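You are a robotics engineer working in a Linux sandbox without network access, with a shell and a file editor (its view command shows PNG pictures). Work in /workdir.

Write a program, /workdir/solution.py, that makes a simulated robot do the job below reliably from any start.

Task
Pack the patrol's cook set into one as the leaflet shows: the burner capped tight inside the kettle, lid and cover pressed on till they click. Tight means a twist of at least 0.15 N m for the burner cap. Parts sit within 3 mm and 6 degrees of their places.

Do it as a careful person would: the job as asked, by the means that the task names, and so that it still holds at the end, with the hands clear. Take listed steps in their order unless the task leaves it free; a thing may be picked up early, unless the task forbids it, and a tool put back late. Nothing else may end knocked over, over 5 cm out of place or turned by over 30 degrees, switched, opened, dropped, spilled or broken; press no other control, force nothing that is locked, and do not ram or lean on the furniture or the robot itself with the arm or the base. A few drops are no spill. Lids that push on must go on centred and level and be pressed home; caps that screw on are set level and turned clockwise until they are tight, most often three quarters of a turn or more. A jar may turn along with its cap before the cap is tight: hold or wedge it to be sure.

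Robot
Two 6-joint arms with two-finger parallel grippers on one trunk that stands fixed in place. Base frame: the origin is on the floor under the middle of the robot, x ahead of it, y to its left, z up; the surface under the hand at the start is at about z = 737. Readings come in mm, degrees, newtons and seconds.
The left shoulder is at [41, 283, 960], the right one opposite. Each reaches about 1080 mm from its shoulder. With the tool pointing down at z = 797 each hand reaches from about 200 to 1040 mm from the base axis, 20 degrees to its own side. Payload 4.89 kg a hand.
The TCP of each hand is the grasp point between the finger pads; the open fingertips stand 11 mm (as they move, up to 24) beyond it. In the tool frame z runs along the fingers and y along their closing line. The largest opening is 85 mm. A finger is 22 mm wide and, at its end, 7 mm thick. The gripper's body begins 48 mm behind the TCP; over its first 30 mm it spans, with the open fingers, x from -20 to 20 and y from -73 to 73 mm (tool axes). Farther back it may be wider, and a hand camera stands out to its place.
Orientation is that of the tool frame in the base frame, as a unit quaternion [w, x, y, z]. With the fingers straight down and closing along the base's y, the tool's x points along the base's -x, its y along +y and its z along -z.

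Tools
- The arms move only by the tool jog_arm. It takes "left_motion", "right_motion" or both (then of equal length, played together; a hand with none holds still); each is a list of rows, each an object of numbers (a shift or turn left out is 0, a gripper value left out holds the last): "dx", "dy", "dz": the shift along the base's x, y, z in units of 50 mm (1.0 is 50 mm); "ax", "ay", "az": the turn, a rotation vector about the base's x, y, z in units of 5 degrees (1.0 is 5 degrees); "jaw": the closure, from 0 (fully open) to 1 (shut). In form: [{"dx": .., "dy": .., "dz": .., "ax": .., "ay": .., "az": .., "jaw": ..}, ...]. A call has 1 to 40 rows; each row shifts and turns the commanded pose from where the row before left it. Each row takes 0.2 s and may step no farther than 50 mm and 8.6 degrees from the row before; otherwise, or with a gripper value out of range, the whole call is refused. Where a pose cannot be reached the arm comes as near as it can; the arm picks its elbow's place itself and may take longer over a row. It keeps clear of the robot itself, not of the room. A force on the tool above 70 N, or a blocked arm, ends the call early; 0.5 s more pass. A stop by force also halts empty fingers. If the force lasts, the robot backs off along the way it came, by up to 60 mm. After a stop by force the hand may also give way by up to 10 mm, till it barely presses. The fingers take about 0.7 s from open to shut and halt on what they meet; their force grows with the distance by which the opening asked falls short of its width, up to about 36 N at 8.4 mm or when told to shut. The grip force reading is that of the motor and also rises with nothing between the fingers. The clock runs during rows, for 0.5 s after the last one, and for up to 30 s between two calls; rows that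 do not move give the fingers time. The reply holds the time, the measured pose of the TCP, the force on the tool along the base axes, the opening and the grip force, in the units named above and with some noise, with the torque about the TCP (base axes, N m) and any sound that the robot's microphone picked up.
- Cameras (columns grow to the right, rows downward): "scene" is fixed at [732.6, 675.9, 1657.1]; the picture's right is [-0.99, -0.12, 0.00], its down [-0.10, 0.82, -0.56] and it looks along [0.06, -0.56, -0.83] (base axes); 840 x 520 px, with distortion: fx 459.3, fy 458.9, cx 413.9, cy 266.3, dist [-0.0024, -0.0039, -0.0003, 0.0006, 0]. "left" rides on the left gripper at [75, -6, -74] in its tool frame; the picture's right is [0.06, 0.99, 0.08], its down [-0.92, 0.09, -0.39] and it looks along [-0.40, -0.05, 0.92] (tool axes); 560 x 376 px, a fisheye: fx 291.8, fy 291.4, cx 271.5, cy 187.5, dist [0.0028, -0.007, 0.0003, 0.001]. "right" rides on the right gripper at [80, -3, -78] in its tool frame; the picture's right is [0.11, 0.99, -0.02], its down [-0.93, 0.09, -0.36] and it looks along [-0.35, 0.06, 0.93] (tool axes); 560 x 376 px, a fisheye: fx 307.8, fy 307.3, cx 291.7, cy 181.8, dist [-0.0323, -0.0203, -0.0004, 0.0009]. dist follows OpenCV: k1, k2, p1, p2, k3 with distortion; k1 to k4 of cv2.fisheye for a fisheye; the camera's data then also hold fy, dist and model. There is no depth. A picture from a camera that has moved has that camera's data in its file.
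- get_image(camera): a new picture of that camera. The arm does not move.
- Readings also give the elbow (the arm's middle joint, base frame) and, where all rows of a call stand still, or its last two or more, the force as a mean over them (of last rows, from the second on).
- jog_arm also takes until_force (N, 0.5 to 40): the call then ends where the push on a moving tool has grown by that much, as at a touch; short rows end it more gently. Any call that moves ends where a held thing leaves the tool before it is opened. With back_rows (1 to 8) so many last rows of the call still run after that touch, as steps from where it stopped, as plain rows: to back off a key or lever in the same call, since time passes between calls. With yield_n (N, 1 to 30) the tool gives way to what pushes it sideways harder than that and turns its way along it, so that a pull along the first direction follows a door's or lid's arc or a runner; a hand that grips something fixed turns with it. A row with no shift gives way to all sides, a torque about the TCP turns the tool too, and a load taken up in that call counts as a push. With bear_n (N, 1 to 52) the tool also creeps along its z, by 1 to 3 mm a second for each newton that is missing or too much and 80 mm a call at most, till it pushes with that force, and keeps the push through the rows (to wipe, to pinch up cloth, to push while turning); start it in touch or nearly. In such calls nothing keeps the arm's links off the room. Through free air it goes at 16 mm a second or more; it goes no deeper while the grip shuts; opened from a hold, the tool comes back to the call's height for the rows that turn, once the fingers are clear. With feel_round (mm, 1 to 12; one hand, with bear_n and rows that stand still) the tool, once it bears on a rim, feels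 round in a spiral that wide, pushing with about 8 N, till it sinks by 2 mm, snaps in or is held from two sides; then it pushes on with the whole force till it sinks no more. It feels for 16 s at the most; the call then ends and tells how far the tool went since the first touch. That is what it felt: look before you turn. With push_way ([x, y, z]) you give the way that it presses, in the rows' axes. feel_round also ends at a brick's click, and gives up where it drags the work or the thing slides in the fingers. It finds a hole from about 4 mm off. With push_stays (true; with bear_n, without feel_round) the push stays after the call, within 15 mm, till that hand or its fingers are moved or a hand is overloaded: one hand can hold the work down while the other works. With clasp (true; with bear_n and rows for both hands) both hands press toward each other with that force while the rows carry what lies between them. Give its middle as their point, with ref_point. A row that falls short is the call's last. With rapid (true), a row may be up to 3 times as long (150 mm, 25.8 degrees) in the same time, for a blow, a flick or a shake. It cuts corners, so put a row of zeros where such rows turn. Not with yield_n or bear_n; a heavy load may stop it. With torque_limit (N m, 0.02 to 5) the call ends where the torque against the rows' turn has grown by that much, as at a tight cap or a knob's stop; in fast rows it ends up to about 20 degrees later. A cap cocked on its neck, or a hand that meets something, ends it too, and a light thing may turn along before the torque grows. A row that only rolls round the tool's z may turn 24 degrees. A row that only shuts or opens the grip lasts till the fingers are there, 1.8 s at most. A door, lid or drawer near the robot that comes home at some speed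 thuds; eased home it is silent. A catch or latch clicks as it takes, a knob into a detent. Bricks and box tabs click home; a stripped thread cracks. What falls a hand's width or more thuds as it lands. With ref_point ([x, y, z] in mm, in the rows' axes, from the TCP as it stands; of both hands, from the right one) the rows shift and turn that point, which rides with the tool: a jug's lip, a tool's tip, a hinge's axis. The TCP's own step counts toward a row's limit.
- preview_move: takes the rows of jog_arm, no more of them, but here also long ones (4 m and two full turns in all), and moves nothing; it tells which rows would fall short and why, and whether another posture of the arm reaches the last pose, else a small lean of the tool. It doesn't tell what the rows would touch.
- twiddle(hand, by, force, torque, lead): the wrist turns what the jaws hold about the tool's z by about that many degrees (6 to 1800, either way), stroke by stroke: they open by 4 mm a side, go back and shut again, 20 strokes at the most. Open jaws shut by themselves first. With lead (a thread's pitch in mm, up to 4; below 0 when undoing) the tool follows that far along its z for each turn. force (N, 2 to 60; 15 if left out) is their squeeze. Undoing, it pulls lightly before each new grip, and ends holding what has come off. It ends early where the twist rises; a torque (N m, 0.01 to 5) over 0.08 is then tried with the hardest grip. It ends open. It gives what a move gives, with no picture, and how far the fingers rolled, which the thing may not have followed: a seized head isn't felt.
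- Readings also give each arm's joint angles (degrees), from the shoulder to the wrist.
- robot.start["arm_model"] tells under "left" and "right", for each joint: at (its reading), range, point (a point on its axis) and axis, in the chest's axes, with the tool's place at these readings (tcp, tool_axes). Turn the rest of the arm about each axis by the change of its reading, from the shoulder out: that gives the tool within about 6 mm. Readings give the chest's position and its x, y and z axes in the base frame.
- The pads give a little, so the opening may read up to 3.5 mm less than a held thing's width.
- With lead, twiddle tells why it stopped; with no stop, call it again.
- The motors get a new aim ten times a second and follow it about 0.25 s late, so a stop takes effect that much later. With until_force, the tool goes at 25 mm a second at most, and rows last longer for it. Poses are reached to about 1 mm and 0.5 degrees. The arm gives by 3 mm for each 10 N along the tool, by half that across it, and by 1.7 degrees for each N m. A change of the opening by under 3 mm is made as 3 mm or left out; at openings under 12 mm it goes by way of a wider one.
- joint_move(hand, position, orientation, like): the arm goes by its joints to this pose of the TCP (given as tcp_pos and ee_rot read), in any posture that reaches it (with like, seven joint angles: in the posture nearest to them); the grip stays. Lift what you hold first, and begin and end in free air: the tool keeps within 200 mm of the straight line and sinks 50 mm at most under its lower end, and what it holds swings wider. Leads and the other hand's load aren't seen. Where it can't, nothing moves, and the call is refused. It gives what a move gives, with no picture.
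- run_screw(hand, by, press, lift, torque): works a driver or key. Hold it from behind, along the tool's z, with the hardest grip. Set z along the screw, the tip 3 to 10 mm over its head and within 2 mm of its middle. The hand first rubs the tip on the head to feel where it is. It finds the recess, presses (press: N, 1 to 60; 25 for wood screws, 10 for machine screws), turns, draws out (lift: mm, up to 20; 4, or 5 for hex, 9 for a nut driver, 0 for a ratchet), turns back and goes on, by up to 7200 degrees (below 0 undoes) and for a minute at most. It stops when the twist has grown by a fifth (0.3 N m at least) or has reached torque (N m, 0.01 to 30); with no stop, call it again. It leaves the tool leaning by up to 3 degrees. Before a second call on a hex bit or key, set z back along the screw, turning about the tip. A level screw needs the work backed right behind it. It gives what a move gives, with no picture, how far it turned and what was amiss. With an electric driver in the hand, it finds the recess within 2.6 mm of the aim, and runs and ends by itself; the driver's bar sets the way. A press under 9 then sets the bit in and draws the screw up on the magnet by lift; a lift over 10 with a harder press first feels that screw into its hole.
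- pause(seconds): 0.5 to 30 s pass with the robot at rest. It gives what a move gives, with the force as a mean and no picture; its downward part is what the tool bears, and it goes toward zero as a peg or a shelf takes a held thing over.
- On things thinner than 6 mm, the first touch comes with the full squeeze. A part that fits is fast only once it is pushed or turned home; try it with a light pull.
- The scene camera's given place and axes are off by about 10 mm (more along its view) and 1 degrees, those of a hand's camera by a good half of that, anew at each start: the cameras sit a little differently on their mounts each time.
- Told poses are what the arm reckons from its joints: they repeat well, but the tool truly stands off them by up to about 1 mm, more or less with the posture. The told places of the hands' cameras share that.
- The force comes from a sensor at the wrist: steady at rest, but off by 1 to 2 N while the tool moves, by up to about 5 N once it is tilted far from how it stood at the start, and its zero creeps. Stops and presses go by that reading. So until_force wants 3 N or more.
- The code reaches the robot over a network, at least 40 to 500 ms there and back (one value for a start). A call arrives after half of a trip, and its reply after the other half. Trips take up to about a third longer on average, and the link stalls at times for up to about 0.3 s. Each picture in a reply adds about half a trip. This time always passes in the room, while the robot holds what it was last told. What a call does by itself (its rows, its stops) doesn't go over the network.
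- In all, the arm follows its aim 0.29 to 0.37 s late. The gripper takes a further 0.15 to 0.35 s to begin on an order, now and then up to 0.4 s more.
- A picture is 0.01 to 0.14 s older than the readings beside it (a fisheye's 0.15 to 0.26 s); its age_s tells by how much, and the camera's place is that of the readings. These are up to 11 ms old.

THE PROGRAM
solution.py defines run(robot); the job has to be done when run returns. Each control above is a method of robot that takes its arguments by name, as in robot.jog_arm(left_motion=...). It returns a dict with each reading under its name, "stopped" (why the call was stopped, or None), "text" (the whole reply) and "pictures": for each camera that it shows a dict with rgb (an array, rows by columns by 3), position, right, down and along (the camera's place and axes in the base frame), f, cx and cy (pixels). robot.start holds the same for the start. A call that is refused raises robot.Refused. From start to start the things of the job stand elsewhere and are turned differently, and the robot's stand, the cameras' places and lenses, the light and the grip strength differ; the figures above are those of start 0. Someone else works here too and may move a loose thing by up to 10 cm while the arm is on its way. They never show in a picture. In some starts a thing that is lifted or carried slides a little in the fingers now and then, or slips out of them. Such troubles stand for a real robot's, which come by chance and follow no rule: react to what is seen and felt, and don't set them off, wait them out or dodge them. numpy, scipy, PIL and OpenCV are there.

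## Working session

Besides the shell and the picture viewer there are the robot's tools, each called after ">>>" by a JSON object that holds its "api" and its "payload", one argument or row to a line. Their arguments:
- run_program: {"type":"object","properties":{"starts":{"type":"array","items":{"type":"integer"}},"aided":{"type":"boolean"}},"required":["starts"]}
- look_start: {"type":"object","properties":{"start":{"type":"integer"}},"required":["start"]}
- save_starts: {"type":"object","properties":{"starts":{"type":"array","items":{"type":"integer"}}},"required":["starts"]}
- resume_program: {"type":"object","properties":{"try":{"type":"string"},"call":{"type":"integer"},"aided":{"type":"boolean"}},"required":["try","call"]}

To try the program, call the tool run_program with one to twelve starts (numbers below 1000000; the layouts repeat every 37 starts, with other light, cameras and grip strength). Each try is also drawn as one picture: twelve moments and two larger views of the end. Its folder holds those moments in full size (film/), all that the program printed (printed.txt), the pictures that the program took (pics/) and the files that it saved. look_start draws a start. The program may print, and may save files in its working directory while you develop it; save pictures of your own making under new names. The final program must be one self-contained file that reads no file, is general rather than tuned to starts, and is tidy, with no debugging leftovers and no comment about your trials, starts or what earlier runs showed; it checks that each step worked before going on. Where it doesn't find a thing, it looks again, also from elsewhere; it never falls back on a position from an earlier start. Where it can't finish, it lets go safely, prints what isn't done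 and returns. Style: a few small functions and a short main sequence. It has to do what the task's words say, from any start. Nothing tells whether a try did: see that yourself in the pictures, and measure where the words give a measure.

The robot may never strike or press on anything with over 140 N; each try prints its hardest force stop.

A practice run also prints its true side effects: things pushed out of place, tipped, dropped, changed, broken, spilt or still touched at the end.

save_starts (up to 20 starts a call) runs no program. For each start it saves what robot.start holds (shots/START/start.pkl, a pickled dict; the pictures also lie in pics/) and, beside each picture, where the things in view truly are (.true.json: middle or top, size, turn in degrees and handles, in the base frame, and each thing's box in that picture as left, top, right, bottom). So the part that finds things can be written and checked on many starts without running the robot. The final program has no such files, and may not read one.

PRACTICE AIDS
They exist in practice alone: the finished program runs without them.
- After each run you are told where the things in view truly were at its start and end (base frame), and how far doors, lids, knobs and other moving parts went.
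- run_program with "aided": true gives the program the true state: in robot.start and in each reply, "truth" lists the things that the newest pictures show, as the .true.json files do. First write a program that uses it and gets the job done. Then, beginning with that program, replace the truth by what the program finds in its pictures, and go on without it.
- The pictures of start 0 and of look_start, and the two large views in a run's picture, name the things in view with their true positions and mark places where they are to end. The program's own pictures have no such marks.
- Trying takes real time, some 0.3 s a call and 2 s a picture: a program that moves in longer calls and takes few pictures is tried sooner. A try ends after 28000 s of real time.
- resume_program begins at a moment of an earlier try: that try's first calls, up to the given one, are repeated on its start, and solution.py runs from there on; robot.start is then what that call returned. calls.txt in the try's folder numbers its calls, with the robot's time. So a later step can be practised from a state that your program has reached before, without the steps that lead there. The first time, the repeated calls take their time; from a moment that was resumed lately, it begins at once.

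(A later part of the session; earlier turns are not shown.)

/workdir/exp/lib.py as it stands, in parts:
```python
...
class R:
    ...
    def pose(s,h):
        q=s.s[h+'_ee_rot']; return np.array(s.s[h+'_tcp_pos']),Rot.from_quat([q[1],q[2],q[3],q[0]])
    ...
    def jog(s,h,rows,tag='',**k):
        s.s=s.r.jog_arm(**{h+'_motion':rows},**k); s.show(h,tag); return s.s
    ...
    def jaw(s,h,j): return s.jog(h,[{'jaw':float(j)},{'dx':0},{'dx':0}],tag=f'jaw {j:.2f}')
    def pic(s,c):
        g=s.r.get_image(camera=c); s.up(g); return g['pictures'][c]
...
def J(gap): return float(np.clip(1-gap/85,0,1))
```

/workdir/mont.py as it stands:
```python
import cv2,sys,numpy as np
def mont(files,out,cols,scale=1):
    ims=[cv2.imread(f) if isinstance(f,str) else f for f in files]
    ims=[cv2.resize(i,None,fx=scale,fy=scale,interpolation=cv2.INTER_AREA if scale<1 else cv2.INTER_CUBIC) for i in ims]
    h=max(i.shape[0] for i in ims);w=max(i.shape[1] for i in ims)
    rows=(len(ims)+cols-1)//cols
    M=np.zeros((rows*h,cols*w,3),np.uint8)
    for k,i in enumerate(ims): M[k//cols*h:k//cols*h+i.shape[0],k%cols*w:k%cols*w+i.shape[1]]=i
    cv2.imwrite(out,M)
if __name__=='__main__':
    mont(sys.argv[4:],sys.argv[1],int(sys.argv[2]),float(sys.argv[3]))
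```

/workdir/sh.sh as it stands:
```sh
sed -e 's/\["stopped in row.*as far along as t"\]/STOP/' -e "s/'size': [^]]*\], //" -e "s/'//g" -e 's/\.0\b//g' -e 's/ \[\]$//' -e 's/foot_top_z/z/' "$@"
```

```bash
cd /workdir; bash sh.sh runs/007_start16/printed.txt | cut -c1-420 | grep -v -E "^ *[0-9.]+ \[[0-9. ]*(937|897|887)\.\]" | head -90;  ls runs/007_start16/pics/*.png | wc -l; python3 mont.py v/a.png 4 0.8 $(ls runs/007_start16/pics/*left.png | tail -18 | sed -n '1,4p;6,9p;12,15p')
```

```text
   TRUE cap {centre: [766, 4, 789], yaw: 113, tilt: 0, z: [778, 799]}
   TRUE burner {centre: [766, 4, 770], yaw: -155, tilt: 0, z: [757, 783]}
   TRUE kettle {centre: [766, 4, 784], yaw: 56, tilt: 0, z: [753, 815]}
[21, 54.6, 0, 59.1, 114.1, 89.8, 21.1]
 197.9 twiddle left [764.6, 4.6, 804.7] F [-0.1, -0.6, -3.2] T [0.1, -0.01, -0.01] gap 72.9 0.1 [fingers rolled: 360, strokes: 4]
[time: 197.9, fingers rolled: 360, strokes: 4] {stopped: None, time: 197.9, fingers rolled: 360, strokes: 4, pictures: {}}
   TRUE cap {centre: [766, 5, 789], yaw: 112, tilt: 0, z: [778, 799]}
   TRUE burner {centre: [766, 4, 770], yaw: -123, tilt: 0, z: [757, 783]}
   TRUE kettle {centre: [766, 5, 784], yaw: 55, tilt: 0, z: [753, 815]}
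   TRUE small {centre: [765, 3, 780], yaw: -153, tilt: 0, z: [749, 811]}
   TRUE stand {centre: [766, 2, 762], yaw: -100, tilt: 0, z: [737, 787]}
 231 twiddle left [764.1, 4.9, 813] F [-0.2, -0.4, -3.5] T [0.07, -0.02, 0] gap 73.3 0.1 [fingers rolled: 360, strokes: 4]
[time: 231, fingers rolled: 360, strokes: 4] {stopped: None, time: 231, fingers rolled: 360, strokes: 4, pictures: {}}
   TRUE cap {centre: [764, 7, 789], yaw: 112, tilt: 0, z: [778, 799]}
   TRUE burner {centre: [764, 7, 770], yaw: -56, tilt: 0, z: [757, 783]}
   TRUE kettle {centre: [765, 5, 784], yaw: 55, tilt: 0, z: [753, 816]}
   TRUE small {centre: [764, 4, 780], yaw: -152, tilt: 0, z: [749, 811]}
   TRUE stand {centre: [766, 2, 762], yaw: -100, tilt: 0, z: [737, 787]}
 266.8 twiddle left [764.6, 4.6, 821.7] F [0.3, -0.4, -0.6] T [0.07, 0.03, 0] gap 0 66.4 [fingers rolled: 350, strokes: 3, stopped: the grip shut on nothing]
[time: 266.8, fingers rolled: 350, strokes: 3, stopped: the grip shut on nothing] {stopped: the grip shut on nothing, time: 266.8, fingers rolled: 350, strokes: 3, pictures: {}}
   TRUE cap {centre: [765, 9, 788], yaw: 119, tilt: 0, z: [777, 798]}
   TRUE burner {centre: [765, 9, 770], yaw: 41, tilt: 0, z: [757, 783]}
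   TRUE kettle {centre: [765, 6, 784], yaw: 55, tilt: 0, z: [753, 815]}
   TRUE small {centre: [764, 7, 780], yaw: -152, tilt: 0, z: [749, 811]}
   TRUE stand {centre: [766, 6, 762], yaw: -100, tilt: 0, z: [737, 787]}
 268.6 [764.6   4.6 887. ] left [764.3, 4.6, 887.4] F [0.6, -0.9, -0.7] T [0.14, 0.07, -0.01] gap 0 66.5
 269.7 [824.6   4.6 887. ] left [823.5, 4.2, 887.3] F [0.1, -0.9, 0.3] T [0.13, 0, 0] gap 0 66.4
   TRUE cap {centre: [765, 9, 788], yaw: 119, tilt: 0, z: [777, 798]}
   TRUE burner {centre: [765, 9, 770], yaw: 41, tilt: 0, z: [757, 783]}
   TRUE kettle {centre: [765, 6, 784], yaw: 55, tilt: 0, z: [753, 815]}
 274.1 [614.  88. 781.] left [614.4, 88.1, 780.9] F [0.3, -0.8, 0.4] T [0.11, 0.02, 0.01] gap 71.3 0
 275.6 [614.   88.  761.7] left [614.2, 88.2, 761.4] F [0.4, -0.2, 0] T [0.04, 0.04, 0.01] gap 71.3 0.1
 277.7 jaw 1.00 left [614.1, 88.2, 761.6] F [0.4, -0.2, 0.2] T [0.04, 0.04, 0.01] gap 58.1 88
   TRUE simmer {centre: [614, 88, 744], yaw: -139, tilt: 0, z: [737, 751]}
   TRUE simmer {centre: [765, 5, 919], yaw: 141, tilt: 0, z: [912, 926]}
 289.8 [765.    6.  766.7] left [765.2, 5.5, 822.2] F [0.1, -1.1, 1.3] T [0.14, -0.02, 0.01] gap 58.1 88.1 STOP
   TRUE simmer {centre: [765, 6, 805], yaw: 141, tilt: 0, z: [798, 812]}
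   TRUE kettle {centre: [765, 6, 784], yaw: 55, tilt: 0, z: [753, 815]}
 291.6 jaw 0.25 left [765.2, 5.6, 822.2] F [0, -0.3, 0.2] T [0.06, 0, 0.02] gap 64 0.3
   TRUE simmer {centre: [765, 8, 794], yaw: 142, tilt: 0, z: [787, 801]}
   TRUE simmer {centre: [765, 8, 794], yaw: 142, tilt: 0, z: [787, 801]}
   TRUE kettle {centre: [765, 6, 784], yaw: 55, tilt: 0, z: [753, 815]}
 302.7 [871. 420. 790.] left [870.8, 420.3, 789.5] F [-0.1, -0.9, -0.1] T [0.14, -0.02, 0.01] gap 37.3 0
 304 [871.  420.  773.3] left [870.9, 420.6, 772.5] F [0.3, -0.8, 0.4] T [0.11, 0.03, 0.01] gap 37.3 0
 305.9 jaw 1.00 left [870.9, 420.6, 772.6] F [0.5, -0.3, 0.2] T [0.05, 0.04, 0.02] gap 21.4 92.2
   TRUE lid {centre: [871, 420, 748], yaw: -96, tilt: 0, z: [737, 760]}
   TRUE lid {centre: [765, 6, 912], yaw: -96, tilt: 0, z: [900, 923]}
 317 [765.    6.  778.3] left [765.4, 6, 845.7] F [0.6, -0.6, 1.4] T [0.09, 0.09, 0.02] gap 21.4 91.6 STOP
   TRUE lid {centre: [766, 6, 821], yaw: -96, tilt: 0, z: [810, 833]}
   TRUE kettle {centre: [766, 6, 784], yaw: 55, tilt: 0, z: [753, 815]}
 318.4 [765.4   6.  844.2] left [765.4, 5.9, 845.6] F [0.4, -0.6, 2.5] T [0.09, 0.07, 0.01] gap 21.4 91.7
 319.7 [765.    6.  842.7] left [765.3, 6.1, 845.4] F [0.8, -0.6, 6] T [0.12, 0.16, 0.01] gap 21.4 91.6
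 321 [765.    6.  843.9] left [765.6, 5.9, 845.4] F [0.6, -0.7, 7.8] T [0.15, 0.17, 0.01] gap 21.4 92.2
 322.3 [765.    6.  842.4] left [765.6, 6.3, 845.2] F [0.7, -1.1, 11.4] T [0.13, 0.16, 0] gap 21.4 91.7
 323.6 [765.    6.  843.7] left [765.6, 5.8, 844.7] F [0.8, 0.1, 13.2] T [0.12, 0.15, 0.01] gap 21.4 91.9
 324.9 [765.    6.  842.2] left [765.8, 6.1, 844.7] F [0.4, -0.9, 15.1] T [0.12, 0.14, 0.01] gap 21.4 91.7
 326.2 [765.    6.  843.2] left [765.5, 6, 844.5] F [0.7, -0.6, 18.4] T [0.15, 0.13, 0.01] gap 21.4 92
 327.5 [765.    6.  841.7] left [766, 6.1, 844.4] F [0.4, -0.9, 20.3] T [0.15, 0.18, 0.01] gap 21.4 91.7
 328.8 [765.    6.  842.9] left [765.8, 6, 843.6] F [-0.6, -0.1, 21.9] T [0.16, -0.02, -0.01] gap 21.4 91.8 [heard: snap]
 330.1 [765.    6.  841.4] left [766, 5.9, 843.6] F [-0.5, -0.2, 23.7] T [0.19, 0.02, 0] gap 21.4 91.9
 331.4 [765.    6.  839.9] left [766.2, 5.7, 843.5] F [-0.9, 0, 25.2] T [0.18, 0.01, 0] gap 21.4 91.1
 332.7 [765.   6. 842.] left [766.7, 5.6, 843.7] F [-1.1, 0.1, 28.8] T [0.2, 0.06, -0.01] gap 21.4 92
 334 [765.    6.  840.5] left [766.9, 5.7, 843.7] F [-0.9, -0.8, 30.7] T [0.17, 0.01, 0] gap 21.4 91.4
 335.3 [765.    6.  842.2] left [767.2, 5.6, 843.6] F [-1.2, -0.7, 33.5] T [0.19, 0.03, 0] gap 21.4 91.6
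   TRUE lid {centre: [768, 5, 819], yaw: -96, tilt: 0, z: [808, 831]}
   TRUE kettle {centre: [768, 5, 783], yaw: 55, tilt: 0, z: [752, 814]}
 336.6  left [766.6, 5.7, 844] F [1.9, -1.3, 16.6] T [0.13, -0.15, 0.01] gap 21.4 91.8
 339.2 jaw 0.65 left [766.7, 5.3, 844.4] F [0, -0.9, 0] T [0.14, -0.01, 0.01] gap 29.7 0.1
   TRUE lid {centre: [767, 5, 820], yaw: -96, tilt: 0, z: [809, 832]}
   TRUE lid {centre: [767, 5, 820], yaw: -96, tilt: 0, z: [809, 832]}
   TRUE kettle {centre: [767, 5, 784], yaw: 55, tilt: 0, z: [753, 815]}
 347.7 [620. 246. 844.] left [620.3, 245.8, 844.4] F [0.2, -0.7, 0.3] T [0.11, 0.02, 0.02] gap 41.2 0.1
 349.2 [620.  246.  823.2] left [620.1, 245.5, 823.4] F [0.7, -0.8, 0] T [0.13, 0.06, 0.01] gap 41.2 0
 351.3 jaw 1.00 left [620, 245.5, 823.4] F [-0.4, -0.4, -0.6] T [0.3, -0.09, 0.01] gap 31.7 91.7
   TRUE cover {centre: [620, 246, 776], yaw: 174, tilt: 0, z: [737, 814]}
   TRUE cover {centre: [766, 6, 889], yaw: 174, tilt: 0, z: [850, 928]}
 360.6 [766.    6.  828.2] left [767, 5.8, 868.7] F [0.3, -0.8, -2.6] T [0.11, -0.03, -0.01] gap 31.7 92 STOP
   TRUE cover {centre: [767, 6, 821], yaw: 174, tilt: 0, z: [782, 859]}
   TRUE kettle {centre: [767, 5, 784], yaw: 55, tilt: 0, z: [753, 815]}
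 362 [767.    5.8 867.2] left [766.5, 5.3, 868.5] F [1, 0.4, -0.5] T [0.06, -0.05, 0.01] gap 31.7 91.5
 363.2 [766.    6.  865.7] left [766.6, 5.3, 868.5] F [0.4, -0.1, 3.5] T [0.13, 0.03, 0] gap 31.7 91.8
 364.6 [766.   6. 867.] left [766.5, 5.5, 868.5] F [0.8, -1.2, 5.8] T [0.13, 0.05, 0] gap 31.7 91.5
 365.9 [766.    6.  865.5] left [766.7, 5.3, 868.4] F [-0.4, -0.2, 9.4] T [0.18, 0.1, 0] gap 31.7 92
 367.1 [766.    6.  866.9] left [766.7, 5.4, 868.4] F [0.5, -1.4, 11.3] T [0.2, 0.14, 0.01] gap 31.7 91.9
 368.4 [766.    6.  865.4] left [766.8, 5.5, 868.4] F [0.2, -1.3, 14.6] T [0.21, 0.19, 0] gap 31.7 92.2
 369.7 [766.    6.  866.9] left [767, 5.5, 868.4] F [0, -0.6, 16.1] T [0.16, 0.18, 0] gap 31.7 92.1
 371 [766.    6.  865.4] left [767, 5.4, 868.3] F [0.9, -0.3, 19.3] T [0.25, 0.2, 0] gap 31.7 91.7
 372.3 [766.    6.  866.8] left [767.2, 5.3, 868.2] F [-1.5, -0.5, 21.3] T [0.27, 0.18, 0] gap 31.7 92.3
 373.6 [766.    6.  865.3] left [767.1, 5.3, 868.2] F [-0.7, 0.8, 25] T [0.22, 0.22, 0] gap 31.7 91.8
 374.9 [766.    6.  866.7] left [767.3, 5.3, 868.2] F [-2.8, 0.6, 27.3] T [0.22, 0.23, 0] gap 31.7 90.8
23
```

View /workdir/v/a.png

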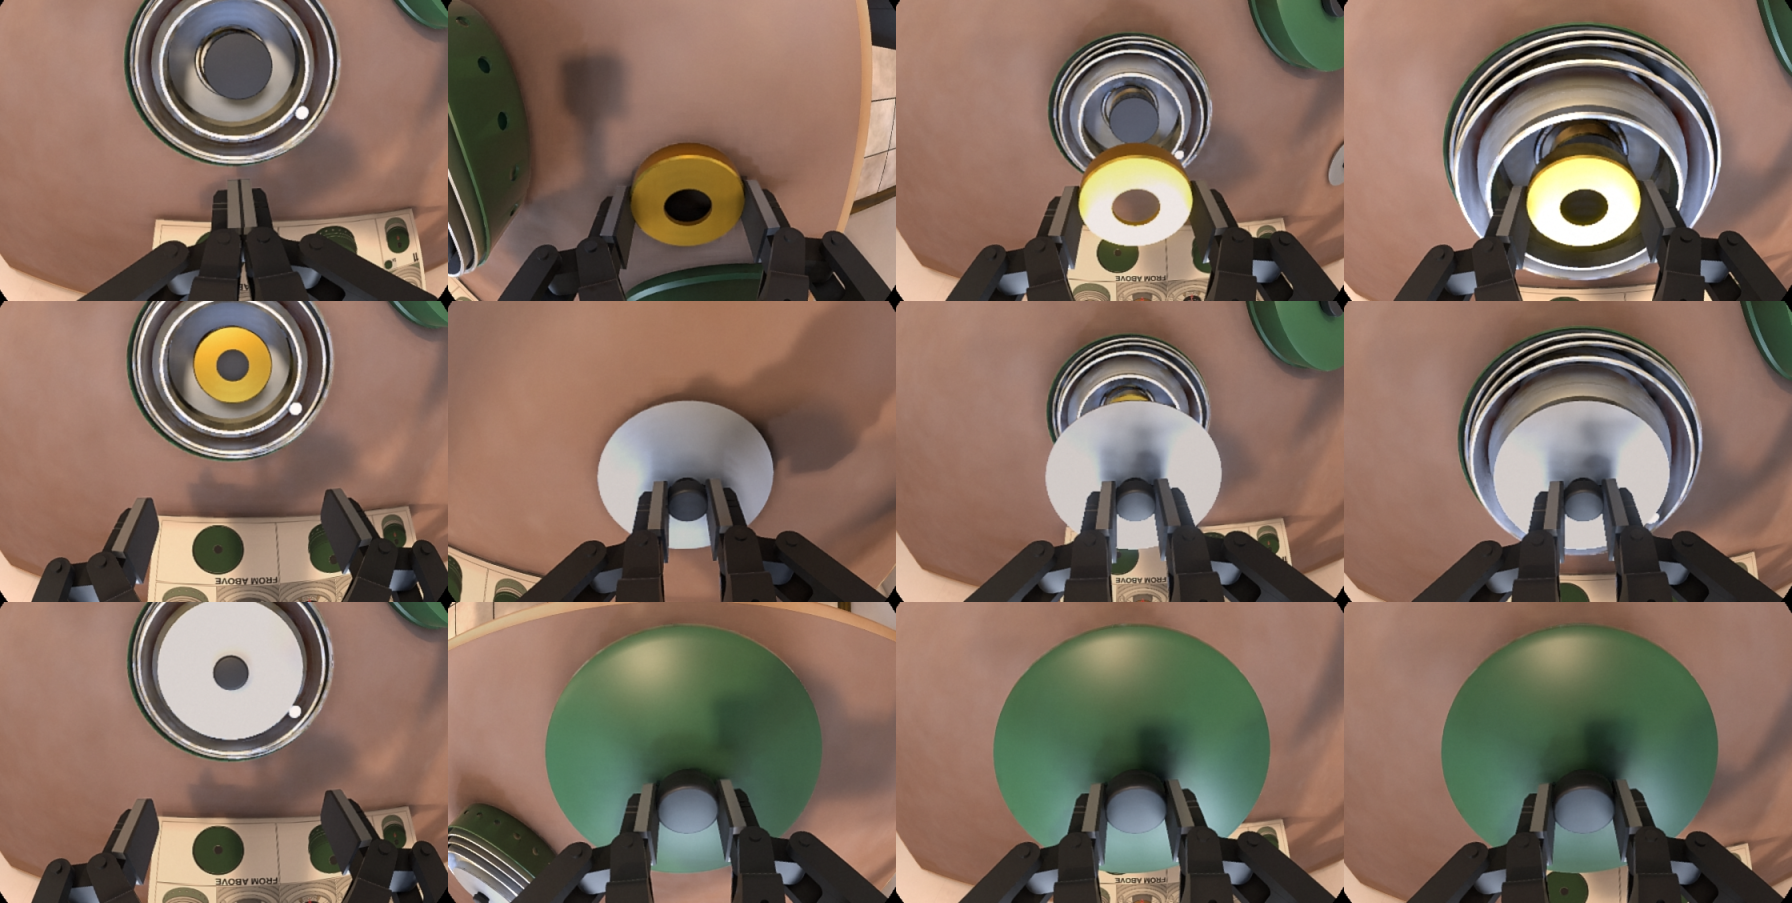

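```bash
cd /workdir; cat > exp/e4.py <<'E'
def run(robot):
    r=R(robot); h='left'
    print([l for l in r.s['text'].split('\n') if 'allow' in l], [k for k in r.s if 'allow' in k])
    def rep(tag):
        r.pic(h); g=r.s; T=r.T
        print('##',tag,g[h+'_tcp_pos'],g[h+'_ft_force'],g[h+'_torque'],'cap',T['cap']['yaw'],T['cap']['foot_top_z'],'burner',T['burner']['yaw'],'rel',(T['burner']['yaw']-T['cap']['yaw']-92)%360,'kettle',T['kettle']['yaw'],T['kettle']['centre'],T['burner']['centre'],g[h+'_joint angles'][-1],g.get('heard'),g['stopped'])
    rep('start')
    for F in [10,20,30,45]:
        r.jog(h,[{'dx':0}]*6,bear_n=F); rep(f'press{F}')
        for i in range(7):
            r.jog(h,[{'az':-1}]*4+[{'dx':0}]*3,bear_n=F); rep(f'turn{F}')
        r.cmd[h]=r.pose(h)
        r.jog(h,[{'dx':0}]*3); rep('rest')
        r.jaw(h,J(55)); rep('open')
        r.jog(h,[{'az':4}]*7); rep('back')
        r.jaw(h,1); rep('shut')
E
cat exp/lib.py exp/e4.py > solution.py
```

```text
(no output)
```

>>> {"api": "resume_program", "payload": {
  "try": "runs/006_start16",
  "call": 115,
  "aided": true
}}

```text
start 16: the program ran to its end; ended at 267 s after 97 calls; force stops 0; side effects: cook burner is still touched; cook cap is still touched; cook kettle is still touched; picture: runs/008_start16/film.png
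truly, at the start (base frame, mm): cooker stand middle [765.0, 4.0, 762.0], turned -100.0 degrees; large billy middle [776.0, -236.0, 764.0], turned -5.0 degrees; medium billy middle [584.0, -323.0, 766.0], turned -6.0 degrees; small billy middle [557.0, -125.0, 768.0], turned -152.0 degrees; camp kettle middle [820.0, 266.0, 768.0], turned 55.0 degrees; spirit burner middle [611.0, 559.0, 750.0], turned -156.0 degrees; flame ring middle [681.0, 363.0, 746.0], turned 0.0 degrees; simmer ring middle [614.0, 88.0, 744.0], turned -139.0 degrees; burner cap middle [557.0, 10.0, 747.0], turned -167.0 degrees; camp kettle lid middle [871.0, 420.0, 748.0], turned -96.0 degrees; cooker cover middle [620.0, 246.0, 776.0], turned 174.0 degrees
truly, at the end (base frame, mm): cooker stand middle [767.0, 3.0, 762.0], turned -100.0 degrees; large billy middle [767.0, 1.0, 768.0], turned -7.0 degrees; medium billy middle [766.0, -2.0, 773.0], turned -10.0 degrees; small billy middle [767.0, 1.0, 779.0], turned -161.0 degrees; camp kettle middle [770.0, 2.0, 783.0], turned 80.0 degrees; spirit burner middle [770.0, 3.0, 768.0], turned -34.0 degrees; simmer ring middle [614.0, 88.0, 744.0], turned -139.0 degrees; burner cap middle [770.0, 3.0, 786.0], turned -44.0 degrees; camp kettle lid middle [871.0, 420.0, 748.0], turned -96.0 degrees; cooker cover middle [620.0, 246.0, 776.0], turned 174.0 degrees; cook set leaflet middle [1056.0, 89.0, 861.0], turned -94.0 degrees
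50.1  left [769.2, 1.6, 792.9] F [2.0, -0.3, 44.4] T [0.03, 0.27, 0.08] gap 49.5 85.8 []
## turn45 [769.2, 1.6, 792.9] [2.0, -0.3, 44.4] [0.03, 0.27, 0.08] cap -101.0 [776.0, 796.0] burner -92.0 rel 277.0 kettle -53.0 [768.0, 2.0, 783.0] [770.0, 0.0, 768.0] -38.6 None None
 252.2  left [769.0, 1.7, 792.8] F [-0.1, -1.4, 44.2] T [-0.01, 0.23, 0.09] gap 49.5 85.8 []
## turn45 [769.0, 1.7, 792.8] [-0.1, -1.4, 44.2] [-0.01, 0.23, 0.09] cap -122.0 [776.0, 796.0] burner -112.0 rel 278.0 kettle -54.0 [768.0, 2.0, 783.0] [770.0, 0.0, 768.0] -58.8 None None
 254.4  left [769.2, 1.6, 792.8] F [0.4, -0.9, 45.0] T [-0.04, 0.3, 0.04] gap 49.5 85.5 []
## turn45 [769.2, 1.6, 792.8] [0.4, -0.9, 45.0] [-0.04, 0.3, 0.04] cap -142.0 [775.0, 796.0] burner -133.0 rel 277.0 kettle -55.0 [768.0, 3.0, 783.0] [769.0, 0.0, 768.0] -79.1 None None
 256.6  left [769.0, 1.7, 792.8] F [1.3, -2.0, 45.5] T [-0.2, 0.45, 0.05] gap 49.5 85.4 []
## turn45 [769.0, 1.7, 792.8] [1.3, -2.0, 45.5] [-0.2, 0.45, 0.05] cap -162.0 [775.0, 796.0] burner -152.0 rel 278.0 kettle -57.0 [768.0, 3.0, 783.0] [769.0, 0.0, 768.0] -99.0 None None
 258.8  left [769.2, 1.8, 792.8] F [-0.4, -0.9, 45.7] T [-0.14, 0.35, 0.09] gap 49.5 85.4 []
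## turn45 [769.2, 1.8, 792.8] [-0.4, -0.9, 45.7] [-0.14, 0.35, 0.09] cap 178.0 [775.0, 796.0] burner -173.0 rel 277.0 kettle -58.0 [768.0, 3.0, 783.0] [768.0, 1.0, 768.0] -119.1 None None
 260.2  left [769.2, 1.9, 792.9] F [-0.2, -0.9, 45.5] T [-0.1, 0.37, 0.02] gap 49.5 84.9 []
## rest [769.2, 1.9, 792.9] [-0.2, -0.9, 45.5] [-0.1, 0.37, 0.02] cap 178.0 [775.0, 796.0] burner -173.0 rel 277.0 kettle -58.0 [768.0, 3.0, 783.0] [768.0, 1.0, 768.0] -119.3 None None
 262.8 jaw 0.35 left [769.9, 2.2, 794.6] F [0.1, -0.3, 0.1] T [0.07, 0.02, 0.01] gap 55.1 0.2 []
## open [769.9, 2.2, 794.6] [0.1, -0.3, 0.1] [0.07, 0.02, 0.01] cap 178.0 [777.0, 797.0] burner -173.0 rel 277.0 kettle -58.0 [769.0, 2.0, 784.0] [770.0, 0.0, 770.0] -119.4 None None
 265.1  left [768.6, 2.4, 793.1] F [-0.7, 0.0, 45.8] T [0.57, 0.28, -0.17] gap 55.1 1.5 []
## back [768.6, 2.4, 793.1] [-0.7, 0.0, 45.8] [0.57, 0.28, -0.17] cap -44.0 [776.0, 796.0] burner -35.0 rel 277.0 kettle 80.0 [770.0, 2.0, 783.0] [770.0, 4.0, 769.0] 20.6 None None
 267.1 jaw 1.00 left [768.6, 2.8, 792.8] F [-0.3, -0.1, 44.6] T [0.47, 0.27, 0.01] gap 49.5 89.1 []
## shut [768.6, 2.8, 792.8] [-0.3, -0.1, 44.6] [0.47, 0.27, 0.01] cap -44.0 [775.0, 796.0] burner -34.0 rel 278.0 kettle 80.0 [770.0, 2.0, 783.0] [770.0, 3.0, 768.0] 21.2 None None
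```

```bash
cd /workdir; head -1 runs/008_start16/printed.txt; bash sh.sh runs/008_start16/printed.txt | grep '##' | sed 's/None None//'
```

```text
["left joints allow a turn about the tool's z of: [190.0, -150.0]"] ["left joints allow a turn about the tool's z of"]
## start [764.9, 4.1, 807] [-0.1, -0.3, 1.4] [0.09, -0.06, 0] cap 113 [778, 799] burner -155 rel 0 kettle 56 [766, 4, 784] [766, 4, 770] 21.1 None stopped in row 23 (left hand): the force on the tool changed by as much as was asked; the commanded pose now lies on the rows line, as far along as the tool got
## press10 [765.4, 3.9, 806.6] [-1.2, 0.3, 9.7] [0.14, -0.02, 0] cap 113 [778, 799] burner -155 rel 0 kettle 56 [767, 4, 783] [767, 4, 769] 21.1 
## turn10 [765.4, 3.8, 806.6] [-1.2, 0.4, 10] [0.15, -0.01, 0.02] cap 93 [778, 798] burner -156 rel 19 kettle 55 [767, 3, 783] [767, 3, 769] 1 
## turn10 [765.3, 3.7, 806.6] [1.5, -0.9, 9.3] [0.08, 0.08, 0.02] cap 73 [778, 798] burner -156 rel 39 kettle 55 [767, 3, 783] [766, 3, 769] -18.8 
## turn10 [765.4, 3.5, 806.4] [0.3, -0.3, 10.4] [0, -0.03, 0.01] cap 53 [778, 798] burner -156 rel 59 kettle 55 [767, 3, 783] [766, 3, 769] -38.8 
## turn10 [765.3, 3.8, 806.3] [1, 0.3, 10.7] [-0.01, 0.1, 0.03] cap 32 [777, 798] burner -156 rel 80 kettle 55 [766, 3, 783] [766, 3, 769] -59.1 
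## turn10 [765.4, 3.6, 806.2] [0.5, -0.1, 10.1] [-0.06, 0.02, 0.01] cap 13 [777, 798] burner -156 rel 99 kettle 55 [766, 3, 783] [765, 3, 769] -78.8 
## turn10 [765.4, 3.4, 806.1] [0.5, -0.3, 10] [-0.02, 0.03, 0.02] cap -8 [777, 798] burner -157 rel 119 kettle 55 [766, 2, 783] [765, 3, 769] -99.1 
## turn10 [765.3, 3.9, 805.9] [0.7, -0.3, 10.5] [0.06, 0.11, 0.01] cap -28 [777, 798] burner -157 rel 139 kettle 55 [765, 3, 783] [765, 3, 769] -119 
## rest [765.1, 3.8, 805.9] [0.2, -0.2, 10.5] [0.05, 0.1, 0.01] cap -28 [777, 798] burner -157 rel 139 kettle 55 [765, 3, 783] [765, 3, 769] -119.1 
## open [765.3, 3.6, 805] [0.4, -0.2, 0] [0.03, 0.05, 0] cap -28 [778, 798] burner -157 rel 139 kettle 55 [765, 3, 784] [765, 3, 770] -119 
## back [765, 4, 800.2] [0.1, -0.2, -0.1] [0.03, 0.01, -0.02] cap -28 [778, 798] burner -157 rel 139 kettle 55 [765, 3, 784] [765, 3, 770] 21.1 
## shut [765, 4.1, 800.5] [-0.1, -0.2, 0.3] [0.04, -0.01, -0.01] cap -27 [778, 798] burner -156 rel 139 kettle 55 [765, 3, 784] [764, 4, 770] 21.1 
## press20 [766.4, 3.4, 799.9] [-0.6, 0.8, 19.7] [0.06, 0.18, 0] cap -27 [777, 798] burner -156 rel 139 kettle 55 [767, 2, 783] [766, 3, 769] 21.1 
## turn20 [766.6, 3.2, 799.8] [-0.4, 0.2, 19.8] [0.19, 0.18, 0] cap -47 [777, 797] burner -157 rel 158 kettle 55 [767, 2, 783] [766, 3, 769] 1.1 
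## turn20 [766.4, 3.2, 799.7] [0, -1, 19.1] [0.1, 0.02, 0.02] cap -67 [777, 797] burner -157 rel 178 kettle 55 [767, 2, 783] [766, 4, 769] -18.9 
## turn20 [766.3, 3, 799.6] [0.9, -0.9, 20] [0.09, 0.23, 0] cap -87 [776, 797] burner -157 rel 198 kettle 54 [767, 2, 783] [766, 4, 769] -38.8 
## turn20 [766.2, 2.9, 799.6] [-0.1, 0.1, 20] [0.1, 0.22, 0.01] cap -107 [776, 797] burner -157 rel 218 kettle 54 [767, 2, 783] [766, 3, 769] -58.5 
## turn20 [766.1, 3.2, 799.4] [-0.6, -1.7, 19.3] [0.18, 0.24, 0.02] cap -127 [776, 797] burner -157 rel 238 kettle 54 [767, 3, 783] [767, 4, 769] -78.9 
## turn20 [766.4, 3, 799.3] [-1, 0.8, 19.7] [0.05, 0.19, 0.01] cap -147 [776, 797] burner -158 rel 257 kettle 54 [768, 2, 783] [767, 4, 769] -99 
## turn20 [766.1, 3.4, 799.2] [0.3, -1, 20] [0.16, 0.22, 0.01] cap -167 [776, 797] burner -158 rel 277 kettle 54 [768, 3, 783] [767, 4, 769] -118.8 
## rest [766.4, 3.1, 799.2] [-0.3, -0.2, 19.8] [0.19, 0.21, 0] cap -167 [776, 797] burner -158 rel 277 kettle 54 [768, 2, 783] [768, 4, 769] -118.8 
## open [766.5, 3.1, 799.9] [-0.1, -1, 0.1] [0.17, 0, 0] cap -167 [777, 797] burner -158 rel 277 kettle 54 [768, 2, 784] [767, 4, 770] -118.8 
## back [765.4, 3.5, 794.3] [-0.1, -0.7, 11.4] [0.05, 0.07, -0.14] cap -41 [776, 797] burner -31 rel 278 kettle -179 [768, 4, 783] [768, 2, 769] 20.9 
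## shut [765.6, 3.9, 794.2] [0.1, 0.5, 12.3] [0.17, 0.01, 0.02] cap -41 [776, 797] burner -31 rel 278 kettle -179 [768, 3, 783] [768, 4, 769] 21.1 
## press30 [767, 3, 793.4] [-1.3, 0.8, 29.6] [0.2, 0.12, 0.01] cap -41 [776, 797] burner -31 rel 278 kettle -179 [770, 3, 783] [769, 3, 769] 21.1 
## turn30 [767.4, 2.8, 793.5] [1, 0.4, 29] [0.11, 0.17, 0.07] cap -60 [776, 797] burner -51 rel 277 kettle -180 [770, 2, 783] [770, 2, 769] 1.6 
## turn30 [767.2, 2.7, 793.6] [-0.1, -0.8, 29.9] [0.06, 0.22, 0.06] cap -80 [776, 797] burner -71 rel 277 kettle 178 [769, 2, 783] [769, 1, 769] -18.5 
## turn30 [767.2, 2.7, 793.5] [0.4, -2.3, 29.6] [0.08, 0.21, 0.05] cap -100 [776, 797] burner -91 rel 277 kettle 177 [768, 3, 783] [769, 1, 769] -38.9 
## turn30 [767, 3, 793.5] [1.6, -0.8, 30.5] [0.03, 0.28, 0.02] cap -120 [776, 797] burner -111 rel 277 kettle 176 [768, 3, 783] [768, 1, 769] -58.8 
## turn30 [767, 2.9, 793.6] [0.4, -1.5, 29.3] [0.01, 0.29, 0.03] cap -140 [776, 797] burner -131 rel 277 kettle 175 [768, 3, 783] [767, 1, 769] -78.5 
## turn30 [767.1, 3, 793.6] [0.6, -1.8, 29.3] [0.01, 0.34, 0.06] cap -160 [776, 797] burner -151 rel 277 kettle 174 [767, 4, 783] [766, 1, 769] -98.9 
## turn30 [767.1, 2.7, 793.5] [1.3, -1.1, 30.6] [0.05, 0.33, 0.04] cap 180 [776, 797] burner -171 rel 277 kettle 173 [767, 4, 783] [766, 1, 769] -118.6 
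## rest [766.9, 2.7, 793.5] [-0.3, -0.4, 29.7] [0.07, 0.35, 0.02] cap 180 [776, 797] burner -171 rel 277 kettle 173 [767, 4, 783] [766, 1, 769] -118.7 
## open [767.5, 2.7, 794.5] [0.3, -0.1, 0.2] [0.03, 0.03, 0] cap 180 [777, 797] burner -171 rel 277 kettle 173 [767, 3, 784] [765, 3, 770] -118.4 
## back [767.2, 2.8, 793.5] [1.7, -0.2, 28.4] [0.35, 0.24, -0.26] cap -42 [776, 797] burner -33 rel 277 kettle -49 [767, 2, 783] [769, 1, 769] 20.6 
## shut [767.2, 3.6, 793.3] [0.5, -0.7, 29] [0.52, 0.06, 0.01] cap -42 [776, 797] burner -32 rel 278 kettle -49 [767, 2, 783] [769, 4, 769] 21.2 
## press45 [767.8, 2.9, 793] [-1.4, -0.1, 44.9] [0.59, 0.27, -0.01] cap -42 [775, 796] burner -32 rel 278 kettle -49 [767, 2, 783] [770, 3, 768] 21.3 
## turn45 [768.7, 2, 792.8] [-1, 0.1, 43.9] [0.3, 0.11, 0.04] cap -62 [775, 796] burner -53 rel 277 kettle -50 [768, 1, 783] [770, 1, 768] 1.2 
## turn45 [768.9, 2.1, 792.8] [-0.6, -0.4, 45.8] [0.05, 0.16, 0.07] cap -82 [775, 796] burner -72 rel 278 kettle -51 [769, 2, 783] [770, 1, 768] -18.8 
## turn45 [769.2, 1.6, 792.9] [2, -0.3, 44.4] [0.03, 0.27, 0.08] cap -101 [776, 796] burner -92 rel 277 kettle -53 [768, 2, 783] [770, 0, 768] -38.6 
## turn45 [769, 1.7, 792.8] [-0.1, -1.4, 44.2] [-0.01, 0.23, 0.09] cap -122 [776, 796] burner -112 rel 278 kettle -54 [768, 2, 783] [770, 0, 768] -58.8 
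## turn45 [769.2, 1.6, 792.8] [0.4, -0.9, 45] [-0.04, 0.3, 0.04] cap -142 [775, 796] burner -133 rel 277 kettle -55 [768, 3, 783] [769, 0, 768] -79.1 
## turn45 [769, 1.7, 792.8] [1.3, -2, 45.5] [-0.2, 0.45, 0.05] cap -162 [775, 796] burner -152 rel 278 kettle -57 [768, 3, 783] [769, 0, 768] -99 
## turn45 [769.2, 1.8, 792.8] [-0.4, -0.9, 45.7] [-0.14, 0.35, 0.09] cap 178 [775, 796] burner -173 rel 277 kettle -58 [768, 3, 783] [768, 1, 768] -119.1 
## rest [769.2, 1.9, 792.9] [-0.2, -0.9, 45.5] [-0.1, 0.37, 0.02] cap 178 [775, 796] burner -173 rel 277 kettle -58 [768, 3, 783] [768, 1, 768] -119.3 
## open [769.9, 2.2, 794.6] [0.1, -0.3, 0.1] [0.07, 0.02, 0.01] cap 178 [777, 797] burner -173 rel 277 kettle -58 [769, 2, 784] [770, 0, 770] -119.4 
## back [768.6, 2.4, 793.1] [-0.7, 0, 45.8] [0.57, 0.28, -0.17] cap -44 [776, 796] burner -35 rel 277 kettle 80 [770, 2, 783] [770, 4, 769] 20.6 
## shut [768.6, 2.8, 792.8] [-0.3, -0.1, 44.6] [0.47, 0.27, 0.01] cap -44 [775, 796] burner -34 rel 278 kettle 80 [770, 2, 783] [770, 3, 768] 21.2 
```

```bash
cd /workdir; cat > exp/e4.py <<'E'
def run(robot):
    r=R(robot); h='left'
    def rep(tag):
        r.pic(h); g=r.s; T=r.T
        print('##',tag,g[h+'_tcp_pos'],g[h+'_ft_force'],g[h+'_torque'][2],'cap',T['cap']['yaw'],T['cap']['foot_top_z'],'burner',T['burner']['yaw'],'rel',(T['burner']['yaw']-T['cap']['yaw']-92)%360,'kettle',T['kettle']['yaw'],T['kettle']['centre'][:2],T['burner']['centre'][:2],g[h+'_joint angles'][-1],g.get('heard'),(g['stopped'] or '')[:70])
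    def stroke(F,n,rate=1,k=4,**kw):
        r.jog(h,[{'dz':-F*.3/50/3}]*3+[{'dx':0}]*2); rep(f'press{F}')
        for i in range(n):
            r.jog(h,[{'az':-rate}]*k,**kw); rep(f'turn{F}')
        r.jog(h,[{'dx':0}]*3); rep('rest')
        r.jog(h,[{'dz':F*.3/50/3}]*3+[{'dx':0}]*2); rep(f'unpress{F}')
    def back(n):
        r.jaw(h,J(55)); r.jog(h,[{'az':4}]*n); rep('back'); r.jaw(h,1); rep('shut')
    stroke(10,1,2,14)
    back(14)
    stroke(15,1,2,10)
    stroke(25,7)
    back(12)
    stroke(45,3,0.4,10)
    stroke(45,2,0.4,10,torque_limit=0.2)
    stroke(45,2,0.4,10,torque_limit=0.3)
E
cat exp/lib.py exp/e4.py > solution.py
```

```text
(no output)
```

>>> {"api": "resume_program", "payload": {
  "try": "runs/006_start16",
  "call": 115,
  "aided": true
}}

```text
start 16: the program ran to its end; ended at 246 s after 78 calls; force stops 0; side effects: cook cap is still touched; picture: runs/009_start16/film.png
truly, at the start (base frame, mm): cooker stand middle [765.0, 4.0, 762.0], turned -100.0 degrees; large billy middle [776.0, -236.0, 764.0], turned -5.0 degrees; medium billy middle [584.0, -323.0, 766.0], turned -6.0 degrees; small billy middle [557.0, -125.0, 768.0], turned -152.0 degrees; camp kettle middle [820.0, 266.0, 768.0], turned 55.0 degrees; spirit burner middle [611.0, 559.0, 750.0], turned -156.0 degrees; flame ring middle [681.0, 363.0, 746.0], turned 0.0 degrees; simmer ring middle [614.0, 88.0, 744.0], turned -139.0 degrees; burner cap middle [557.0, 10.0, 747.0], turned -167.0 degrees; camp kettle lid middle [871.0, 420.0, 748.0], turned -96.0 degrees; cooker cover middle [620.0, 246.0, 776.0], turned 174.0 degrees
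truly, at the end (base frame, mm): cooker stand middle [765.0, 3.0, 762.0], turned -100.0 degrees; large billy middle [765.0, 0.0, 768.0], turned -6.0 degrees; medium billy middle [766.0, -3.0, 774.0], turned -7.0 degrees; small billy middle [768.0, -1.0, 780.0], turned -155.0 degrees; camp kettle middle [768.0, 2.0, 784.0], turned 53.0 degrees; spirit burner middle [765.0, 4.0, 770.0], turned -164.0 degrees; simmer ring middle [614.0, 88.0, 744.0], turned -139.0 degrees; burner cap middle [765.0, 4.0, 786.0], turned -47.0 degrees; camp kettle lid middle [871.0, 420.0, 748.0], turned -96.0 degrees; cooker cover middle [620.0, 246.0, 776.0], turned 174.0 degrees; cook set leaflet middle [1056.0, 89.0, 861.0], turned -94.0 degrees
 33.0 [776.0, 797.0] burner -163.0 rel 72.0 kettle 54.0 [768.0, 3.0] [765.0, 4.0] 101.3 None 
 226.7  left [766.1, 3.2, 806.4] F [-0.6, 0.2, 24.0] T [0.1, 0.18, -0.02] gap 49.2 88.2 []
## press45 [766.1, 3.2, 806.4] [-0.6, 0.2, 24.0] -0.02 cap 33.0 [775.0, 796.0] burner -163.0 rel 72.0 kettle 54.0 [769.0, 2.0] [767.0, 3.0] 101.3 None 
 229.4  left [766.3, 3.3, 806.3] F [0.4, -1.5, 23.3] T [0.21, 0.26, 0.03] gap 49.2 89.0 []
## turn45 [766.3, 3.3, 806.3] [0.4, -1.5, 23.3] 0.03 cap 13.0 [775.0, 796.0] burner -163.0 rel 92.0 kettle 54.0 [769.0, 2.0] [767.0, 3.0] 81.3 None 
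 232.2  left [766.9, 3.3, 806.3] F [0.5, -0.2, 23.4] T [0.03, 0.22, 0.01] gap 49.2 89.4 []
## turn45 [766.9, 3.3, 806.3] [0.5, -0.2, 23.4] 0.01 cap -8.0 [775.0, 796.0] burner -163.0 rel 113.0 kettle 53.0 [770.0, 2.0] [767.0, 3.0] 60.9 None 
 233.6  left [767.0, 3.4, 806.3] F [0.4, 0.0, 23.3] T [0.01, 0.21, 0.0] gap 49.2 88.8 []
## rest [767.0, 3.4, 806.3] [0.4, 0.0, 23.3] 0.0 cap -8.0 [775.0, 796.0] burner -163.0 rel 113.0 kettle 53.0 [770.0, 2.0] [767.0, 3.0] 60.9 None 
 235.4  left [765.2, 4.1, 806.9] F [1.0, -0.3, 1.4] T [0.07, 0.03, 0.0] gap 49.2 88.9 []
## unpress45 [765.2, 4.1, 806.9] [1.0, -0.3, 1.4] 0.0 cap -8.0 [776.0, 796.0] burner -163.0 rel 113.0 kettle 53.0 [768.0, 2.0] [765.0, 4.0] 60.9 None 
 237.2  left [766.2, 3.2, 806.1] F [-0.1, 1.1, 22.9] T [0.06, 0.2, 0.0] gap 49.2 89.2 []
## press45 [766.2, 3.2, 806.1] [-0.1, 1.1, 22.9] 0.0 cap -8.0 [775.0, 796.0] burner -163.0 rel 113.0 kettle 53.0 [769.0, 2.0] [767.0, 3.0] 60.9 None 
 239.9  left [766.6, 3.1, 806.0] F [0.4, -1.3, 23.1] T [0.17, 0.21, 0.04] gap 49.2 88.8 []
## turn45 [766.6, 3.1, 806.0] [0.4, -1.3, 23.1] 0.04 cap -28.0 [775.0, 796.0] burner -164.0 rel 132.0 kettle 53.0 [769.0, 2.0] [767.0, 3.0] 41.1 None 
 242.7  left [766.7, 3.0, 805.9] F [1.6, -0.1, 22.5] T [0.12, 0.15, 0.03] gap 49.2 88.7 []
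## turn45 [766.7, 3.0, 805.9] [1.6, -0.1, 22.5] 0.03 cap -47.0 [775.0, 795.0] burner -164.0 rel 151.0 kettle 53.0 [769.0, 1.0] [767.0, 3.0] 21.3 None 
 244.1  left [766.5, 2.9, 805.8] F [1.1, -0.5, 23.0] T [0.13, 0.15, 0.02] gap 49.2 88.8 []
## rest [766.5, 2.9, 805.8] [1.1, -0.5, 23.0] 0.02 cap -47.0 [775.0, 795.0] burner -164.0 rel 151.0 kettle 53.0 [769.0, 1.0] [767.0, 3.0] 21.3 None 
 245.9  left [764.9, 3.7, 806.9] F [0.1, -0.6, 0.3] T [0.06, -0.01, 0.01] gap 49.2 88.6 []
## unpress45 [764.9, 3.7, 806.9] [0.1, -0.6, 0.3] 0.01 cap -47.0 [775.0, 796.0] burner -164.0 rel 151.0 kettle 53.0 [768.0, 2.0] [765.0, 4.0] 21.3 None
```

```bash
cd /workdir; bash sh.sh $(ls -d runs/*/ | tail -1)printed.txt | grep '##' | sed 's/None//'
```

```text
## press10 [765.1, 4, 806.7] [-0.8, 0.1, 5.8] 0 cap 113 [778, 799] burner -155 rel 0 kettle 56 [767, 4] [766, 4] 21.1  
## turn10 [765.1, 3.7, 806.1] [0.9, -1.3, 2.9] 0.02 cap -27 [777, 798] burner -160 rel 135 kettle 55 [766, 3] [764, 3] -118.7  
## rest [765.1, 3.9, 806.1] [0.1, -0.2, 3.4] 0.01 cap -27 [777, 798] burner -160 rel 135 kettle 55 [766, 3] [764, 3] -118.9  
## unpress10 [765.1, 4, 806.6] [0.5, -0.4, -1.9] 0.01 cap -27 [778, 799] burner -160 rel 135 kettle 55 [767, 3] [764, 3] -118.9  
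## back [765.2, 4.1, 806.9] [0, -0.3, 0] -0.01 cap -28 [778, 798] burner -160 rel 136 kettle 55 [767, 3] [764, 3] 161.2  
## shut [765.3, 4.2, 807.1] [-0.4, -0.5, 0] -0.01 cap -27 [778, 798] burner -160 rel 135 kettle 55 [767, 3] [765, 4] 161.2  
## press15 [765.7, 3.6, 807] [-1.2, 0.3, 9.2] -0.01 cap -27 [777, 798] burner -160 rel 135 kettle 55 [767, 3] [766, 4] 161.1  
## turn15 [765.3, 3.6, 806.5] [-0.9, -0.1, 7.3] 0.02 cap -127 [777, 797] burner -160 rel 235 kettle 55 [767, 3] [766, 4] 61.2  
## rest [765.5, 3.5, 806.5] [-0.3, -0.4, 7.4] 0.01 cap -127 [777, 797] burner -160 rel 235 kettle 55 [767, 3] [766, 4] 61.2  
## unpress15 [764.9, 3.8, 806.8] [0.1, -0.3, 0.6] 0.01 cap -127 [777, 798] burner -160 rel 235 kettle 55 [767, 3] [765, 4] 61.2  
## press25 [765.7, 3.4, 806.2] [-0.9, 0.2, 12] 0 cap -127 [777, 797] burner -160 rel 235 kettle 55 [768, 2] [766, 3] 61.2  
## turn25 [765.8, 3.3, 806.1] [0.5, -0.6, 12.5] 0.02 cap -147 [776, 797] burner -160 rel 255 kettle 55 [768, 2] [766, 3] 41.2  
## turn25 [766, 3.3, 806] [0.1, 0.1, 13.2] 0.02 cap -167 [776, 797] burner -161 rel 274 kettle 55 [768, 2] [766, 3] 21.1  
## turn25 [765.9, 3.1, 805.9] [0.6, 0.2, 12.2] 0.03 cap 173 [776, 797] burner -161 rel 294 kettle 55 [768, 2] [766, 3] 1.2  
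## turn25 [765.9, 3.3, 805.9] [-0.6, -1.2, 11] 0.01 cap 153 [776, 797] burner -161 rel 314 kettle 55 [768, 2] [766, 3] -18.8  
## turn25 [765.7, 3.3, 805.7] [1.3, 0.3, 11.1] 0.02 cap 133 [776, 797] burner -161 rel 334 kettle 55 [768, 2] [766, 3] -39  
## turn25 [765.9, 3.3, 805.7] [-0.1, -0.2, 10.3] 0.02 cap 112 [776, 797] burner -161 rel 355 kettle 54 [768, 2] [766, 3] -59.2  
## turn25 [765.7, 3.3, 805.6] [1.5, 0.4, 9.9] 0.02 cap 93 [776, 797] burner -162 rel 13 kettle 54 [768, 2] [766, 3] -78.9  
## rest [765.8, 3.4, 805.6] [0.1, -0.5, 10.3] 0 cap 93 [776, 797] burner -162 rel 13 kettle 54 [768, 2] [766, 3] -79  
## unpress25 [764.6, 4, 806.4] [-0.2, -0.5, -0.5] 0.01 cap 93 [777, 797] burner -162 rel 13 kettle 54 [767, 3] [765, 4] -79  
## back [765.3, 4.1, 807.2] [-0.2, -0.8, 0.1] 0.01 cap 93 [776, 797] burner -162 rel 13 kettle 54 [767, 3] [765, 4] 161  
## shut [765.4, 4.2, 807.5] [-0.3, -0.9, 2.6] 0.01 cap 92 [776, 797] burner -162 rel 14 kettle 54 [767, 3] [765, 4] 160.9  
## press45 [766, 3.6, 806.8] [-1, -0.1, 24.2] 0.01 cap 92 [775, 796] burner -162 rel 14 kettle 54 [768, 2] [766, 4] 161  
## turn45 [766.1, 3.1, 806.7] [-0.4, 0.7, 24] -0.01 cap 73 [775, 796] burner -162 rel 33 kettle 54 [768, 2] [766, 3] 141.2  
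## turn45 [766.1, 3.1, 806.6] [-0.4, 0.6, 23.7] 0.02 cap 52 [775, 796] burner -162 rel 54 kettle 54 [769, 2] [766, 3] 121  
## turn45 [766.1, 2.7, 806.5] [-0.4, 0.3, 24.3] 0.01 cap 33 [775, 796] burner -163 rel 72 kettle 54 [769, 2] [767, 3] 101.4  
## rest [766.2, 2.6, 806.5] [-0.2, -0.5, 24] 0 cap 33 [775, 796] burner -163 rel 72 kettle 54 [769, 2] [767, 3] 101.4  
## unpress45 [764.7, 4, 807.3] [-0.1, -0.7, 1.6] 0 cap 33 [776, 797] burner -163 rel 72 kettle 54 [768, 3] [765, 4] 101.3  
## press45 [766.1, 3.2, 806.4] [-0.6, 0.2, 24] -0.02 cap 33 [775, 796] burner -163 rel 72 kettle 54 [769, 2] [767, 3] 101.3  
## turn45 [766.3, 3.3, 806.3] [0.4, -1.5, 23.3] 0.03 cap 13 [775, 796] burner -163 rel 92 kettle 54 [769, 2] [767, 3] 81.3  
## turn45 [766.9, 3.3, 806.3] [0.5, -0.2, 23.4] 0.01 cap -8 [775, 796] burner -163 rel 113 kettle 53 [770, 2] [767, 3] 60.9  
## rest [767, 3.4, 806.3] [0.4, 0, 23.3] 0 cap -8 [775, 796] burner -163 rel 113 kettle 53 [770, 2] [767, 3] 60.9  
## unpress45 [765.2, 4.1, 806.9] [1, -0.3, 1.4] 0 cap -8 [776, 796] burner -163 rel 113 kettle 53 [768, 2] [765, 4] 60.9  
## press45 [766.2, 3.2, 806.1] [-0.1, 1.1, 22.9] 0 cap -8 [775, 796] burner -163 rel 113 kettle 53 [769, 2] [767, 3] 60.9  
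## turn45 [766.6, 3.1, 806] [0.4, -1.3, 23.1] 0.04 cap -28 [775, 796] burner -164 rel 132 kettle 53 [769, 2] [767, 3] 41.1  
## turn45 [766.7, 3, 805.9] [1.6, -0.1, 22.5] 0.03 cap -47 [775, 795] burner -164 rel 151 kettle 53 [769, 1] [767, 3] 21.3  
## rest [766.5, 2.9, 805.8] [1.1, -0.5, 23] 0.02 cap -47 [775, 795] burner -164 rel 151 kettle 53 [769, 1] [767, 3] 21.3  
## unpress45 [764.9, 3.7, 806.9] [0.1, -0.6, 0.3] 0.01 cap -47 [775, 796] burner -164 rel 151 kettle 53 [768, 2] [765, 4] 21.3  
```

```bash
cd /workdir; python3 - <<'E'
s=open('exp/e4.py').read()
s=s[:s.index("    stroke(10,1,2,14)")]+'''    back(7)
    stroke(45,14,0.4,10,torque_limit=0.3)
    back(7)
    stroke(70,4,0.4,10,torque_limit=0.4)
'''
open('exp/e5.py','w').write(s)
E
cat exp/lib.py exp/e5.py > solution.py; tail -2 runs/009_start16/calls.txt
```

```text
192 245.9 s jog_arm
193 245.9 s get_image
```

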